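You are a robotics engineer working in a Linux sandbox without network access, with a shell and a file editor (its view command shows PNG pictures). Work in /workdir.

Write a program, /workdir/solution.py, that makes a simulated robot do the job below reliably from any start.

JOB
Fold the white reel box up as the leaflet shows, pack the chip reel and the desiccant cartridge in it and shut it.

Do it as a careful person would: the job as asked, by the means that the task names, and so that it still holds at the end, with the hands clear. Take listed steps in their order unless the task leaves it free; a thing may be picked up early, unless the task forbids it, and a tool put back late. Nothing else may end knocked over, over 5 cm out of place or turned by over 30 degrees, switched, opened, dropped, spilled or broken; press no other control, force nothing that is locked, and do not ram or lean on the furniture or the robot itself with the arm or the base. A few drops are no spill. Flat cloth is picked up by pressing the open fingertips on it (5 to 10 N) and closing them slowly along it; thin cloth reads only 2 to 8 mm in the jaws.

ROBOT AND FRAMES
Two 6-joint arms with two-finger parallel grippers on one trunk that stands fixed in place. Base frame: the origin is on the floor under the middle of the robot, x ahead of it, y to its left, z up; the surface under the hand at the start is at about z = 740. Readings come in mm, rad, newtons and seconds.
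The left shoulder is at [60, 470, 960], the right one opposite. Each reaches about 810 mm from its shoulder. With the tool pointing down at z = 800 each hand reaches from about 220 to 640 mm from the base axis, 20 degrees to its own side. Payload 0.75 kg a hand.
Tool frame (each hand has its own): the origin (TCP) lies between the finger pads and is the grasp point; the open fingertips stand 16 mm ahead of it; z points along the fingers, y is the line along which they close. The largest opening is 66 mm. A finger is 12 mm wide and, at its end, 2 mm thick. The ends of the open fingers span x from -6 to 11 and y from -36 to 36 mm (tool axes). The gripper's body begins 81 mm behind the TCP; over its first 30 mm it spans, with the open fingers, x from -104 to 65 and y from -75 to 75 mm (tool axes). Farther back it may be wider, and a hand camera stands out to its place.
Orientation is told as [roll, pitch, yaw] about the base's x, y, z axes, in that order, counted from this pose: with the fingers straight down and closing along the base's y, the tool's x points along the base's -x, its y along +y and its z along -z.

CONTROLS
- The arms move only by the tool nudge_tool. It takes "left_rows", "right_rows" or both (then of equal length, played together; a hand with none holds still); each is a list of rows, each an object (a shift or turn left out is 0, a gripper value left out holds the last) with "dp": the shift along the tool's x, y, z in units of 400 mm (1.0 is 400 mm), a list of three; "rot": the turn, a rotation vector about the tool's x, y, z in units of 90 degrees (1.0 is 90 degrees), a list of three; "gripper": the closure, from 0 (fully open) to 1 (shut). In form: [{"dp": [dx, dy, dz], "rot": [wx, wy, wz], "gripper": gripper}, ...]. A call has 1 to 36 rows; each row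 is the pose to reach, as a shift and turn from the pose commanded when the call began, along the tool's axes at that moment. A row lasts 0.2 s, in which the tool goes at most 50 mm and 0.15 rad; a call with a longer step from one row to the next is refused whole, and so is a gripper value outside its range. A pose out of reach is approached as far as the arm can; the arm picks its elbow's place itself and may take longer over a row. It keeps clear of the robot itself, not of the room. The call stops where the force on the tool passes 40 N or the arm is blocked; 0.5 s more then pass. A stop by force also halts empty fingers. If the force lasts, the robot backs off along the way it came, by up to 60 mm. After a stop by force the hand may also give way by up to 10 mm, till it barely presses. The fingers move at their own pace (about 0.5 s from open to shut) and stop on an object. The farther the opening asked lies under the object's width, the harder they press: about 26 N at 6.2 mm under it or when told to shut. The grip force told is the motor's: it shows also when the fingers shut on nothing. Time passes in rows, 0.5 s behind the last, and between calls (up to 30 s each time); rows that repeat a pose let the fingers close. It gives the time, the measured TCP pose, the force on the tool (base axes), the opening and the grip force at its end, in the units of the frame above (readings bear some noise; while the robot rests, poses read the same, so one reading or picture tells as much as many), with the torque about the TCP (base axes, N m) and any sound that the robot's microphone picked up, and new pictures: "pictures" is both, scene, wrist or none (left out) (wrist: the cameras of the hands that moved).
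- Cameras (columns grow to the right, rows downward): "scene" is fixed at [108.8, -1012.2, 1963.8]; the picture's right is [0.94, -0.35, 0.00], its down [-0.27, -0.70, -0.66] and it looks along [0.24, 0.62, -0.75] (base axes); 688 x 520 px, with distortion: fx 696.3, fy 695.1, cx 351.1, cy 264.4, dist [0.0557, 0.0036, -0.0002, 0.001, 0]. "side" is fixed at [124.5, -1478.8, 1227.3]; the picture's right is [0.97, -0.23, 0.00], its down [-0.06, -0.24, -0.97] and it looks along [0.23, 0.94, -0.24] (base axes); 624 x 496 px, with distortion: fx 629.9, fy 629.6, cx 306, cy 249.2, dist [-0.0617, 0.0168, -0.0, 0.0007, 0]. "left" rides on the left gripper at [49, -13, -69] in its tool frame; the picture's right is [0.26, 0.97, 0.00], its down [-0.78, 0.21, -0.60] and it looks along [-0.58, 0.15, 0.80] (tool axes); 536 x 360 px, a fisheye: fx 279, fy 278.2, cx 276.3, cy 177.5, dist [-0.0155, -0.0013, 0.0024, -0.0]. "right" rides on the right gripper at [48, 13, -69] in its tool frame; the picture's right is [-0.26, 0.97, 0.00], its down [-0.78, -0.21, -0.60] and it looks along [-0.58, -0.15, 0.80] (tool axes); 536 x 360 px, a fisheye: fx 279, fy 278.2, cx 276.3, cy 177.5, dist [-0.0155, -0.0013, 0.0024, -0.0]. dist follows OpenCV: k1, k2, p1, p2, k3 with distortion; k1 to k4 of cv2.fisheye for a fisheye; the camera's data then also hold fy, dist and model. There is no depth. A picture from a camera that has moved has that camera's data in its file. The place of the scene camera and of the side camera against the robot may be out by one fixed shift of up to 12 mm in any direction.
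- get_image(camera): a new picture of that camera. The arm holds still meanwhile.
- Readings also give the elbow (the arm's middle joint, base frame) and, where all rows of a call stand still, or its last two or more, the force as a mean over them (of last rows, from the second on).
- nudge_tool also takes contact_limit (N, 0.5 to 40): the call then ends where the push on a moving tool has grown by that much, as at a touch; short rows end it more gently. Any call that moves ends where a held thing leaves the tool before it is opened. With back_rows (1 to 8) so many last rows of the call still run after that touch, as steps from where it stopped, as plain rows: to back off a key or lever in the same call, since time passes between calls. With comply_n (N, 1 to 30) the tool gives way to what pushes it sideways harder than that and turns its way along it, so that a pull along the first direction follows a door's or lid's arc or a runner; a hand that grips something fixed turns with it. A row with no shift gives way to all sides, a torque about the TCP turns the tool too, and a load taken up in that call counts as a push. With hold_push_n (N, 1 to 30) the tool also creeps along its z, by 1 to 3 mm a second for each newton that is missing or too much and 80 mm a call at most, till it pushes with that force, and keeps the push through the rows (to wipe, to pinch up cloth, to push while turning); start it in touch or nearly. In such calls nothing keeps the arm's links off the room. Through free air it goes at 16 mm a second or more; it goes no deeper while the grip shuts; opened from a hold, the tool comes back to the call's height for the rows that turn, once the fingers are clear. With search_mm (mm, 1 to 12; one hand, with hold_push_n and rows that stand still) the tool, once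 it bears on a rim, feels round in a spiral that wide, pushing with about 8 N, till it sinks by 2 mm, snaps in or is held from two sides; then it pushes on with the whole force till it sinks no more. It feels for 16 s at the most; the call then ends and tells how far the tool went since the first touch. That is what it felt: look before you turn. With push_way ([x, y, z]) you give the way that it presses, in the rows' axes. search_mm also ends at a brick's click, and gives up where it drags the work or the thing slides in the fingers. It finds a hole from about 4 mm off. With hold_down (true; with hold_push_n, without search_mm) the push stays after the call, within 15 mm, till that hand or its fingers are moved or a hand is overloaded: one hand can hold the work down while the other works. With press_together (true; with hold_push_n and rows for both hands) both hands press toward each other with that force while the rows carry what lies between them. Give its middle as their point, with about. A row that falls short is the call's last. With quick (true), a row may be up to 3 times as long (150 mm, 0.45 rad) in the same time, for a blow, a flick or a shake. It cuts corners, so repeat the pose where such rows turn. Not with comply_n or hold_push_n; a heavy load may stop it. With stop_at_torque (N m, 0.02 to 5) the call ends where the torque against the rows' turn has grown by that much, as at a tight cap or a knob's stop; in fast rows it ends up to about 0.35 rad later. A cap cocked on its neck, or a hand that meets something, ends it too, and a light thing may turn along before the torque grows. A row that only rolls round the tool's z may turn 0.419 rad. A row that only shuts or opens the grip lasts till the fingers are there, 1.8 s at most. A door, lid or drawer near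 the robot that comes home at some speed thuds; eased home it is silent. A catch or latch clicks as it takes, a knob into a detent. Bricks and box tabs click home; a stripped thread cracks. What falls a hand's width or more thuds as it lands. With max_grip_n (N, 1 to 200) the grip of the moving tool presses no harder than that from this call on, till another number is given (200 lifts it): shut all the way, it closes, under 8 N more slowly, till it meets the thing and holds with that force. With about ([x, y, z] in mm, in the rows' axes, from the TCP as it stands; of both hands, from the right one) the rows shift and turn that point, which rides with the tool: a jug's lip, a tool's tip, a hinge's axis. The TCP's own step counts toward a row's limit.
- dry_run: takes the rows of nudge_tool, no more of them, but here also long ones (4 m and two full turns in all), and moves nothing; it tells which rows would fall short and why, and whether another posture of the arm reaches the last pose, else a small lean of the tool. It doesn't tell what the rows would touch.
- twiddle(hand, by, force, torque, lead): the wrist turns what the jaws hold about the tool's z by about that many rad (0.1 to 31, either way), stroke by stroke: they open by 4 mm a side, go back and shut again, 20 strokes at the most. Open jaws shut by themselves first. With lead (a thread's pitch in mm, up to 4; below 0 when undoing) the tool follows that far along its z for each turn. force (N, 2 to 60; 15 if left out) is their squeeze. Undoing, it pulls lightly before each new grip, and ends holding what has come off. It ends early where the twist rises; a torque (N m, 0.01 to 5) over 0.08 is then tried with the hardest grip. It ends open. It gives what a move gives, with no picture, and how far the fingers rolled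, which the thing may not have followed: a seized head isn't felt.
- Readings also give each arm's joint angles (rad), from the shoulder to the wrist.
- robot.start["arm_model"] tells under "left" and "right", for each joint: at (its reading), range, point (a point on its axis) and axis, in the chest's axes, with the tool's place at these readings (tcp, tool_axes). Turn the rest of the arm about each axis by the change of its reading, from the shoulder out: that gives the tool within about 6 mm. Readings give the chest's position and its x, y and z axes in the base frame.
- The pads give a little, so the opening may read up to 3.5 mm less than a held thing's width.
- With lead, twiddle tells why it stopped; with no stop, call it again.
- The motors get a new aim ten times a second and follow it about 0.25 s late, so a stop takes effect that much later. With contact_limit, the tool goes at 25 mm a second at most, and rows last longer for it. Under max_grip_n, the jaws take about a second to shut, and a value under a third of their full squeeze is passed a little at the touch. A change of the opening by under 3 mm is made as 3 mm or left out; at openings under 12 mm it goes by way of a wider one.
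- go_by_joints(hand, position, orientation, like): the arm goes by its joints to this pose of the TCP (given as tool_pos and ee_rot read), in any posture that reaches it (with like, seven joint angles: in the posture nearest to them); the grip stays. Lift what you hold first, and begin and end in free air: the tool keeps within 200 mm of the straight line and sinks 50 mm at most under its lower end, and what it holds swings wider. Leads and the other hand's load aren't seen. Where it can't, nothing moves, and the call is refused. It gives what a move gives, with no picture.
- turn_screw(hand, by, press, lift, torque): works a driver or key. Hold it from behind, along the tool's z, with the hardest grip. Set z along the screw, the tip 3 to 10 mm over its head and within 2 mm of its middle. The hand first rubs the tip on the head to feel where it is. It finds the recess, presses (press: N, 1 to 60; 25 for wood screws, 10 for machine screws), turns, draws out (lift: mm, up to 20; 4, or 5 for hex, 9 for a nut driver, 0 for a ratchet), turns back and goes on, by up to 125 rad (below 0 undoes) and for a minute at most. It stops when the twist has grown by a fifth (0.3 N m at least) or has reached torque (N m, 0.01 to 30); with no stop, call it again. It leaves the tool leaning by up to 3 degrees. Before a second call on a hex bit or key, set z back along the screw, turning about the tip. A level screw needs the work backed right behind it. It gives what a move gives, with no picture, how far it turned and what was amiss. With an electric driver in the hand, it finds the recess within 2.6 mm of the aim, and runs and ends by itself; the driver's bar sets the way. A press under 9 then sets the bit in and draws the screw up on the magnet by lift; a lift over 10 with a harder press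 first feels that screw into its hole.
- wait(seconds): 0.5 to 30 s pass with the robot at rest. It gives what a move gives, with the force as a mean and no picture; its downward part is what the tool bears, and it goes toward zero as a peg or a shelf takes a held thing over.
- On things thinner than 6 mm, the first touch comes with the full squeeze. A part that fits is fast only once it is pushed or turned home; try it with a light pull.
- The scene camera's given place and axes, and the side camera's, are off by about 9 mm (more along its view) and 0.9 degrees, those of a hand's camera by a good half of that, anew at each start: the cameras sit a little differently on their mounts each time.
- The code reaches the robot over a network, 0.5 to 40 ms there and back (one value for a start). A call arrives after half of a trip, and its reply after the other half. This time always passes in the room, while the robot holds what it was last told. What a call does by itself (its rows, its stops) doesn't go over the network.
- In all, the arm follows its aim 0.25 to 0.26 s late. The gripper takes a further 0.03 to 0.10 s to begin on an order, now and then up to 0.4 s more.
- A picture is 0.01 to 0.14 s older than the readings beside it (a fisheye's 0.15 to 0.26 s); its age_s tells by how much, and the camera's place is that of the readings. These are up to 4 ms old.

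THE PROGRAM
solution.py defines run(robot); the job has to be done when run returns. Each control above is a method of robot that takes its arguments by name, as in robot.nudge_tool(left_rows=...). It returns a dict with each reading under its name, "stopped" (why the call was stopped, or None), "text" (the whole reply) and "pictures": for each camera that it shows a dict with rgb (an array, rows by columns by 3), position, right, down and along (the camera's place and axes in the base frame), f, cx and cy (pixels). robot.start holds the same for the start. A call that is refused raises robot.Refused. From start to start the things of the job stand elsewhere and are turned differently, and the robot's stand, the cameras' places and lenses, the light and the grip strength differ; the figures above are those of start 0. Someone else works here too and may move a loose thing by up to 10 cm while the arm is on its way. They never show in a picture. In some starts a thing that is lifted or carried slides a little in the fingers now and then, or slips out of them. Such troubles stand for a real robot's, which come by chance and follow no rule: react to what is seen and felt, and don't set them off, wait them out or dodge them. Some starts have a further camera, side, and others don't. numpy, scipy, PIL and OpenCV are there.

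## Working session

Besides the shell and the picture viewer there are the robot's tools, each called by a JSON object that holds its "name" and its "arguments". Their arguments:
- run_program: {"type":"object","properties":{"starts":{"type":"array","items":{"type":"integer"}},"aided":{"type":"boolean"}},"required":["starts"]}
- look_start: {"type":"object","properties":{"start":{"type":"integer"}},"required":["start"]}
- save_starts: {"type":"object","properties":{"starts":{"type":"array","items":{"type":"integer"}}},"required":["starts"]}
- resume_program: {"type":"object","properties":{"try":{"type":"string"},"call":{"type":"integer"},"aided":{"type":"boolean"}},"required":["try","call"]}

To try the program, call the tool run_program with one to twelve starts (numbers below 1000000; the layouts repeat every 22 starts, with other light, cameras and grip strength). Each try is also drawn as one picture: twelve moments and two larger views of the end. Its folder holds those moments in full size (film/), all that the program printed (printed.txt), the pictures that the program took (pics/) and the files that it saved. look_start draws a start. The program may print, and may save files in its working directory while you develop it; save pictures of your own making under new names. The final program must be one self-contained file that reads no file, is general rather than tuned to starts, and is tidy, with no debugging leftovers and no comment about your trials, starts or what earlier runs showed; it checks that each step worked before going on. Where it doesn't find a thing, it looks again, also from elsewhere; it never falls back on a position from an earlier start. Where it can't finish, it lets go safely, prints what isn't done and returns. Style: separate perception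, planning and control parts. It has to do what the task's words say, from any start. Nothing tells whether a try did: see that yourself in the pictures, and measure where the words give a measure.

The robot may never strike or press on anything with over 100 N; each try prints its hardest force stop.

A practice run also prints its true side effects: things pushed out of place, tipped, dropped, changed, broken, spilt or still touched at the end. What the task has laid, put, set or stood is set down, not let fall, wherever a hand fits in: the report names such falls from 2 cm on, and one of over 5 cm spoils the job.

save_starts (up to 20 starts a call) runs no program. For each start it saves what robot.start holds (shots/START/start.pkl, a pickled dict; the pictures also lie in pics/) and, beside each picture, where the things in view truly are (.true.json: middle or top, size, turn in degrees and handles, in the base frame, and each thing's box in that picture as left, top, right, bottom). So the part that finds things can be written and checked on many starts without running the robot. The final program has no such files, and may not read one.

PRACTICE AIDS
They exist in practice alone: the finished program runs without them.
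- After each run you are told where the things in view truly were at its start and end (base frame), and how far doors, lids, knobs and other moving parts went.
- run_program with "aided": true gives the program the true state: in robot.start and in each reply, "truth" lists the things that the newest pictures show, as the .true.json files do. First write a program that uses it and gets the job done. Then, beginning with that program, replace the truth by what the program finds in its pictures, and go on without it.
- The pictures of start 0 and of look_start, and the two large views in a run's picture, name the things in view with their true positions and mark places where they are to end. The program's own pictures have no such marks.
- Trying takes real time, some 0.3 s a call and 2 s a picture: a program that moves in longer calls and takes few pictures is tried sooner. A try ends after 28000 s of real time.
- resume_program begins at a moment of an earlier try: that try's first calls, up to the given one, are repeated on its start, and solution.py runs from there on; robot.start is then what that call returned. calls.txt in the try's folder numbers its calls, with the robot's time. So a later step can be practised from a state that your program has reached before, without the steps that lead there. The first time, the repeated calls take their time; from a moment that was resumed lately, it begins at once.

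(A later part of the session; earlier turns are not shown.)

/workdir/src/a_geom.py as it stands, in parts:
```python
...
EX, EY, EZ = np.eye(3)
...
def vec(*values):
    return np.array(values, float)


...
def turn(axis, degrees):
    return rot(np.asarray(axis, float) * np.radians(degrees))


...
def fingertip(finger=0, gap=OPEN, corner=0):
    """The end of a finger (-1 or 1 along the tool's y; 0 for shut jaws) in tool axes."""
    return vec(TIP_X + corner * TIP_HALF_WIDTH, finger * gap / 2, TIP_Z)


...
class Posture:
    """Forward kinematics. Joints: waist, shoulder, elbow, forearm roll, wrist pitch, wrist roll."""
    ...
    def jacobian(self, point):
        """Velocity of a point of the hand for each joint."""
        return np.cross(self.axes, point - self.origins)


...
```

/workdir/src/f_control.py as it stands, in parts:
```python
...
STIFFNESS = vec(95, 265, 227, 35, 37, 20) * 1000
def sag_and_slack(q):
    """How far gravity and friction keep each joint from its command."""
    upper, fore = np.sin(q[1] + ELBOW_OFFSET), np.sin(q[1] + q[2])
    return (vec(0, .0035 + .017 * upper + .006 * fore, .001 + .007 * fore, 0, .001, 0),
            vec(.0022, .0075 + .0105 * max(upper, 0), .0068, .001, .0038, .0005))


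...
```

View /workdir/v/tops.png

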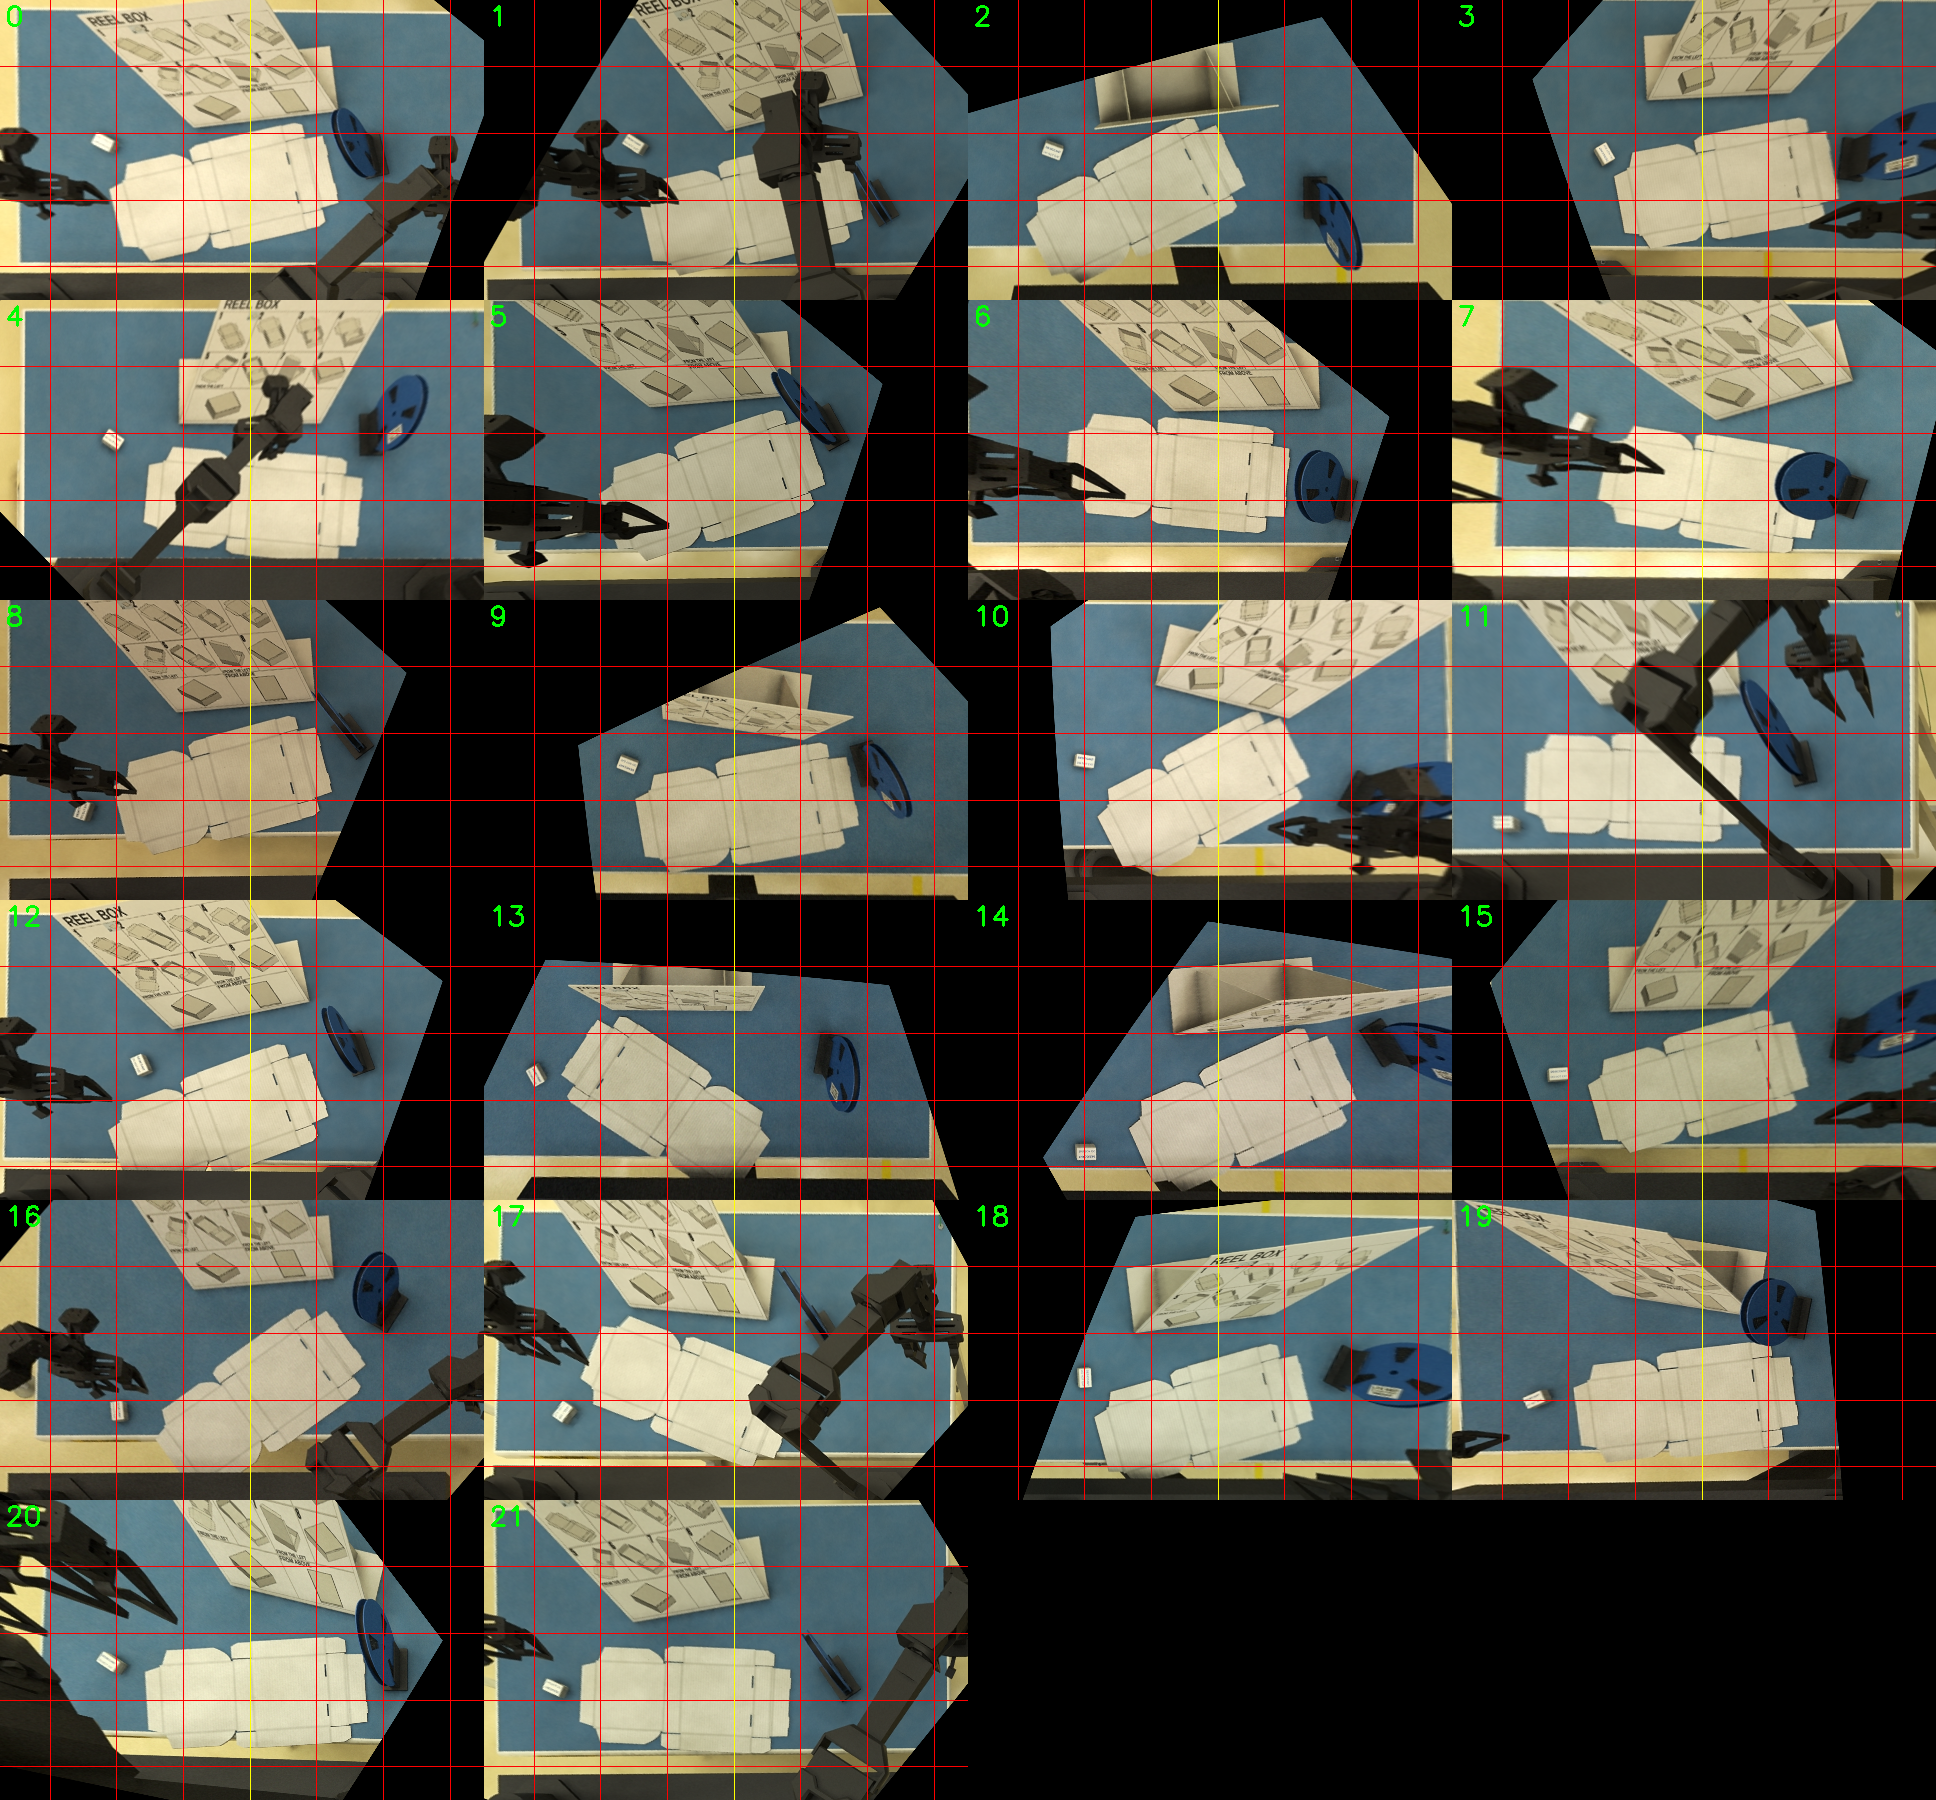

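```bash
cd /workdir && cat > dev/an11.py <<'E'
exec(open('/workdir/dev/lib.py').read())
np.set_printoptions(precision=3)
S,L=pickle.load(open(f'/workdir/runs/{sys.argv[1]}/rec.pkl','rb'))
for l in L:
    if l['h']==sys.argv[2] and int(sys.argv[3])<=l['n']<=int(sys.argv[4]): print(l['n'],'cmd',l['cmd'],'meas-q',(1000*(l['meas']-l['q'])).round().astype(int),'dp',(Posture(l['h'],l['meas']).p-Posture(l['h'],l['q']).p).round(1),'F',l['F'],'M',l['M'])
E
python3 dev/an11.py 034_start17 right 55 100; python3 -c "
import pickle;d=pickle.load(open('shots/17/start.pkl','rb'));print([(j['range']) for j in d['arm_model']['right']['joints']] if 'joints' in d['arm_model']['right'] else d['arm_model']['right']); print(d.keys())"
```

```text
55 cmd [ 0.619  0.906  1.036  0.4    0.974 -0.683] meas-q [ 1 -8 16  2 -7 -4] dp [-1.9 -0.8  0.1] F [-10.0, -6.4, 3.6] M [-0.15, 0.19, 0.16]
59 cmd [ 0.655  0.908  1.095  0.429  0.916 -0.694] meas-q [ -1 -13  18   4   1  -6] dp [-2.4 -2.2  2.1] F [14.5, 7.3, -4.9] M [-0.11, -0.09, 0.18]
60 cmd [ 0.698  0.798  1.196  0.413  0.907 -0.641] meas-q [-22   0   7   6   6 -18] dp [  5.7 -10.2  -2.2] F [17.8, 8.0, -6.2] M [0.02, 0.26, 0.14]
61 cmd [ 0.764  0.742  1.312  0.412  0.837 -0.593] meas-q [-25 -16   8   3   9 -10] dp [  8.8 -10.1   6.4] F [13.0, 3.8, 0.7] M [-0.28, 0.0, 0.13]
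62 cmd [ 0.785  0.795  1.362  0.418  0.759 -0.59 ] meas-q [-25 -16   2   3   3 -17] dp [11.6 -7.7  8.6] F [4.9, -1.0, 16.9] M [-0.58, -0.28, 0.1]
64 cmd [ 0.675  0.718  1.151  0.373  1.001 -0.598] meas-q [-1  1 -1 -5 -5  3] dp [ 1.7 -0.6 -0.5] F [1.9, 1.7, -4.8] M [0.19, -0.17, -0.1]
69 cmd [ 0.674  0.698  1.136  0.364  1.035 -0.584] meas-q [-1  2  0 -5 -6  4] dp [ 1.7 -0.7 -1.1] F [1.6, 0.6, -5.5] M [0.19, -0.19, -0.13]
71 cmd [ 0.461 -0.314  1.843  0.033  1.437  0.037] meas-q [ 3  6 -2  3 -3 -4] dp [ 0.8  1.9 -1. ] F [6.0, 3.4, 2.4] M [0.19, -0.23, -0.02]
73 cmd [ 0.763  1.125  0.772  0.869  0.688 -1.193] meas-q [  7   2 -10 -24   5  23] dp [-2.2  2.2  0.4] F [-10.6, -9.4, 4.8] M [-0.16, 0.12, 0.2]
74 cmd [ 0.763  1.241  0.759  0.872  0.677 -1.244] meas-q [  4   0  -3 -17   3   9] dp [-1.8  0.8 -0.4] F [7.8, 7.7, 9.1] M [-0.07, 0.06, 0.12]
82 cmd [ 0.763  1.08   0.788  0.861  0.7   -1.184] meas-q [  2 -31  12  12 -11  -6] dp [ 1.9  3.4 18.7] F [13.5, 13.2, -6.9] M [0.13, -0.14, -0.22]
86 cmd [ 0.763  1.051  0.794  0.839  0.715 -1.157] meas-q [  1 -31   9  12  -8  -3] dp [ 2.   3.  19.4] F [13.3, 13.5, -6.5] M [0.18, -0.1, -0.23]
88 cmd [ 0.462 -0.315  1.847  0.033  1.435  0.036] meas-q [-17 -41  24  26 -10  -7] dp [-6.4 -3.   4.9] F [4.8, 2.9, 3.2] M [0.22, -0.21, 0.0]
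92 cmd [ 0.541  0.762  1.281  0.284  0.918 -2.524] meas-q [ -6 -26  16  19 -13   1] dp [ 2.2  0.4 10.9] F [-7.8, -5.2, 2.8] M [-0.16, 0.24, 0.16]
94 cmd [ 0.669  0.691  1.423  0.277  0.817 -2.414] meas-q [ -4 -28  12  18 -16  -8] dp [ 3.2  2.1 12.6] F [-2.5, -3.8, -2.8] M [0.07, -0.06, -0.03]
95 cmd [ 0.705  0.76   1.302  0.252  0.867 -2.349] meas-q [ -5 -27   8  15 -14  -6] dp [ 4.5  2.1 13.6] F [-8.7, -8.0, 1.3] M [0.2, -0.18, -0.11]
96 cmd [ 0.695  0.861  1.108  0.233  0.958 -2.326] meas-q [ -9 -36  26  20 -29 -11] dp [ 4.8  0.3 14.4] F [-9.6, -7.5, 1.4] M [0.19, -0.16, -0.02]
97 cmd [ 0.659  0.593  1.402  0.253  0.919 -2.384] meas-q [  1 -28   7   9 -12  12] dp [ 1.9  3.3 13.5] F [0.6, 0.7, -5.7] M [0.18, -0.15, -0.09]
{'at': [-0.5592, 0.04957, 0.0, 1.73573, -0.00175, 1.38666, -0.55816], 'range': [[-3.05433, 3.05433], [-1.81514, 1.22173], [0.0, 0.0], [0.03491, 3.10669], [-3.05433, 3.05433], [-1.8326, 2.19911], [-3.05433, 3.05433]], 'point': [[60.0, -470.0, -48.0], [60.0, -470.0, 0.0], [60.0, -470.0, 0.0], [123.0, -509.4, 296.7], [288.7, -613.1, 254.1], [371.5, -665.0, 232.8], [368.7, -663.4, 128.1]], 'axis': [[0.0, 0.0, 1.0], [0.5305, 0.8477, 0.0], [0.0, 0.0, 0.0], [0.5305, 0.8477, 0.0], [0.8282, -0.5184, -0.2128], [0.5302, 0.8479, -0.0017], [-0.0267, 0.0147, -0.9995]], 'slides': [False, False, False, False, False, False, False], 'tcp': [366.2, -662.0, 33.2], 'tool_axes': [[-0.9997, 0.0013, 0.0259], [0.0017, 0.9999, 0.0146], [-0.0259, 0.0147, -0.9996]]}
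dict_keys(['stopped', 'text', 'clock', 'left_tool_pos', 'left_ee_rot', 'left_ft_force', 'left_moment', 'left_gripper_width', 'left_gripper_force', 'left_joint angles', 'left_elbow', 'right_tool_pos', 'right_ee_rot', 'right_ft_force', 'right_moment', 'right_gripper_width', 'right_gripper_force', 'right_joint angles', 'right_elbow', 'chest position', 'chest axes', 'pictures', 'arm_model'])
```

```bash
cd /workdir
cat > dev/an12.py <<'E'
exec(open('/workdir/dev/lib.py').read())
np.set_printoptions(precision=1)
S,L=pickle.load(open(f'/workdir/runs/{sys.argv[1]}/rec.pkl','rb')); R=turn(EZ,-21)
for l in L:
    if int(sys.argv[2])<=l['n']<=int(sys.argv[3]) and np.any(l['force']):
        q=l['meas']; P=Posture(l['h'],q); sag,slack=sag_and_slack(q); tau=(l['cmd']+sag-q)*STIFFNESS; J=P.jacobian(P.p+P.R@fingertip()); 
        sig=(slack*.6+vec(.0003,.002,.002,.001,.001,.05))*STIFFNESS; A=J/sig[:,None]; F=np.linalg.solve(A.T@A+np.eye(3)/100,A.T@(tau/sig)); C=np.linalg.inv(A.T@A)
        print(l['n'],l['h'],'ff',l['force']@R,'felt',F@R,'sd',np.sqrt(np.diag(R.T@C@R)),'tau',tau/1000,'z%.0f'%(l['z']-740))
E
python3 dev/an12.py 034_start17 55 80; python3 dev/an12.py 026_start17 55 95;  sed -n 1,12p runs/026_start17/printed.txt | cut -c1-250
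```

```text
57 left ff [  0.   0. -14.] felt [  1.3  -1.2 -10.1] sd [0.6 0.4 1.2] tau [-0.1 11.9  1.8 -0.6 -0.4  0. ] z3
59 right ff [-3.9  0.  -0.7] felt [-3.7  1.4 -3. ] sd [0.3 0.7 1.4] tau [ 2.4 -0.3 -1.6  0.4  0.5  0.2] z2
60 right ff [-3.4  0.  -0.3] felt [ -4.4   6.6 -16.3] sd [0.3 0.7 1.4] tau [ 4.1 -4.   0.7  0.2  0.2  0.4] z34
61 right ff [-3.4  0.  -1.9] felt [ -4.9   7.9 -18. ] sd [0.3 0.8 1.6] tau [4.4 1.3 0.9 0.3 0.1 0.3] z36
62 right ff [-1.1  0.  -3.7] felt [ -3.2   7.4 -19.7] sd [0.3 0.8 1.7] tau [ 3.2 10.8  2.4 -0.   0.1  0.4] z15
74 right ff [  0.   0. -14.] felt [ 0.1 -0.3 -7.3] sd [0.3 1.1 1. ] tau [-0.2 14.6  4.7 -0.7  0.4 -0.2] z3
76 left ff [ 3.9 -0.1 -0.7] felt [ 3.7  1.3 -3.4] sd [0.5 0.4 1.5] tau [ 1.2  3.  -2.5  0.4 -0.3 -0. ] z3
77 left ff [ 3.3 -0.1 -0.3] felt [-0.7  0.7  2.1] sd [0.5 0.4 1.4] tau [ 0.2  4.1 -2.2  0.1  0.3  0.1] z35
78 left ff [ 3.3 -0.1 -2. ] felt [-1.7  0.8  2.7] sd [0.6 0.3 1.3] tau [ 0.   4.5 -2.4  0.   0.5  0. ] z36
79 left ff [ 1.1 -0.  -3.7] felt [ 0.5  0.7 -2.6] sd [0.5 0.3 1.3] tau [ 0.4  5.1 -2.3 -0.  -0.   0.1] z15
57 left ff [  0.   0. -14.] felt [  4.3  -3.8 -23.8] sd [1.1 1.  2.7] tau [-0.2 12.2  2.5  0.7  0.1 -0.1] z3
59 right ff [-3.9  0.  -0.6] felt [-3.4  2.8 -7.4] sd [0.3 0.7 1.3] tau [ 2.6 -1.  -0.   0.2  0.3  0.2] z2
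60 right ff [-4.7  0.   1. ] felt [ -5.    4.4 -11. ] sd [0.3 0.7 1.3] tau [ 3.9 -4.5  1.4  0.3  0.5  0.2] z19
61 right ff [-5.6  0.1  0.8] felt [ -5.3   7.9 -17.2] sd [0.3 0.7 1.3] tau [ 4.9 -3.   2.   0.3  0.2  0.1] z34
62 right ff [-9.4  0.1 -0.2] felt [ -6.7   6.5 -12.7] sd [0.3 0.7 1.4] tau [5.  0.2 0.2 0.6 0.4 0. ] z40
63 right ff [-10.    0.1  -5.6] felt [ -7.1   6.4 -15.8] sd [0.3 0.7 1.4] tau [5.  0.5 2.7 0.4 0.4 0.4] z36
64 right ff [ -6.3   0.1 -10.9] felt [ -5.6   8.5 -23.3] sd [0.3 0.8 1.5] tau [ 4.5 15.1  4.7  0.1  0.2  0.5] z23
76 right ff [  0.   0. -14.] felt [ 0.6  2.8 -9.5] sd [0.3 1.1 1.3] tau [ 0.2 15.7  2.4 -0.5 -0.   0. ] z3
78 left ff [ 3.9 -0.1 -0.7] felt [2.7 0.2 0.9] sd [0.9 0.6 4.3] tau [ 0.8  3.3 -3.   0.3 -0.3 -0.2] z3
79 left ff [ 4.7 -0.1  1. ] felt [ 5.1  0.3 -3.5] sd [0.8 0.5 4. ] tau [ 1.9 -6.6 -4.3  0.2 -0.6 -0.2] z20
80 left ff [ 5.7 -0.1  0.8] felt [  8.3   0.7 -13.2] sd [0.8 0.5 3.8] tau [ 3.1  2.5 -5.8  0.4 -0.7 -0.2] z35
81 left ff [ 9.5 -0.2 -0.5] felt [  5.7   0.9 -11.4] sd [0.9 0.5 3.6] tau [ 2.2  3.3 -1.8  0.3 -0.3  0.1] z40
82 left ff [ 9.9 -0.2 -5.9] felt [  5.5   1.3 -15.1] sd [0.9 0.5 3.5] tau [ 2.4  5.2 -1.7  0.2 -0.   0.3] z36
83 left ff [  6.3  -0.1 -10.9] felt [  5.5   0.3 -14.8] sd [0.9 0.5 3.6] tau [ 1.8 11.3 -0.7  0.2 -0.2 -0.1] z23
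l 0.94 l 0.96 l 0.96 l 0.97 r 0.95 r 0.91 r 0.85 r 0.97 est [412.7  60.7] [-20.6] [413 61 y-21 ]
MARK cal 24 t 37.5
roll_stages side- 0.64 left [0, 1, 12, 0]
0.96 0/0.0/-0.0(1,0,-0) 7/6.8/3.0(1,0,-3) 31/30.8/7.1(-1,-1,-2) [410 58 y-21 side-=1.3 side+=7.7] est [np.float64(0.96), np.float64(0.97)] [1.1 8.5]
roll_stages side+ 0.27 right [-85, 1, 12, 15]
0.76 0/1.3/7.7(-3,-3,-1) 6/5.6/15.9(-4,-3,-5) 29/28.8/21.0(-1,-6,-9) [411 56 y-22 side+=11.4 side-=10.9] est [np.float64(0.71), np.float64(0.74)] [8.9 9. ]
MARK rolled 54 t 100.9
fold_stages side+ 0.58 right [-85, 1, 8, 20]
0.95 26:21:29.2/0 r46 | 60:53:57.3/0 r42 | 91:103:102.5/0 r39 | 119:136:135.6/0 r41 | 150:146:145.2/0 r41 [412 54 y-23 side+=78.3 front ear+=-10.8 back ear+=-10.8]
est [np.float64(0.65), np.float64(0.8)] [ 82. -20. -20.] [409.2  54.9]
fold_stages side- 0.11 left [0, 1, 8, 0]
0.97 28:19:24.5/0 r46 | 62:50:48.2/0 r40 | 93:109:99.5/0 r42 | 121:133:125.8/0 r45 | 150:150:143.7/0 r46 [418 52 y-21 side-=75.4 front ear-=-8.6 back ear-=-8.6]
```

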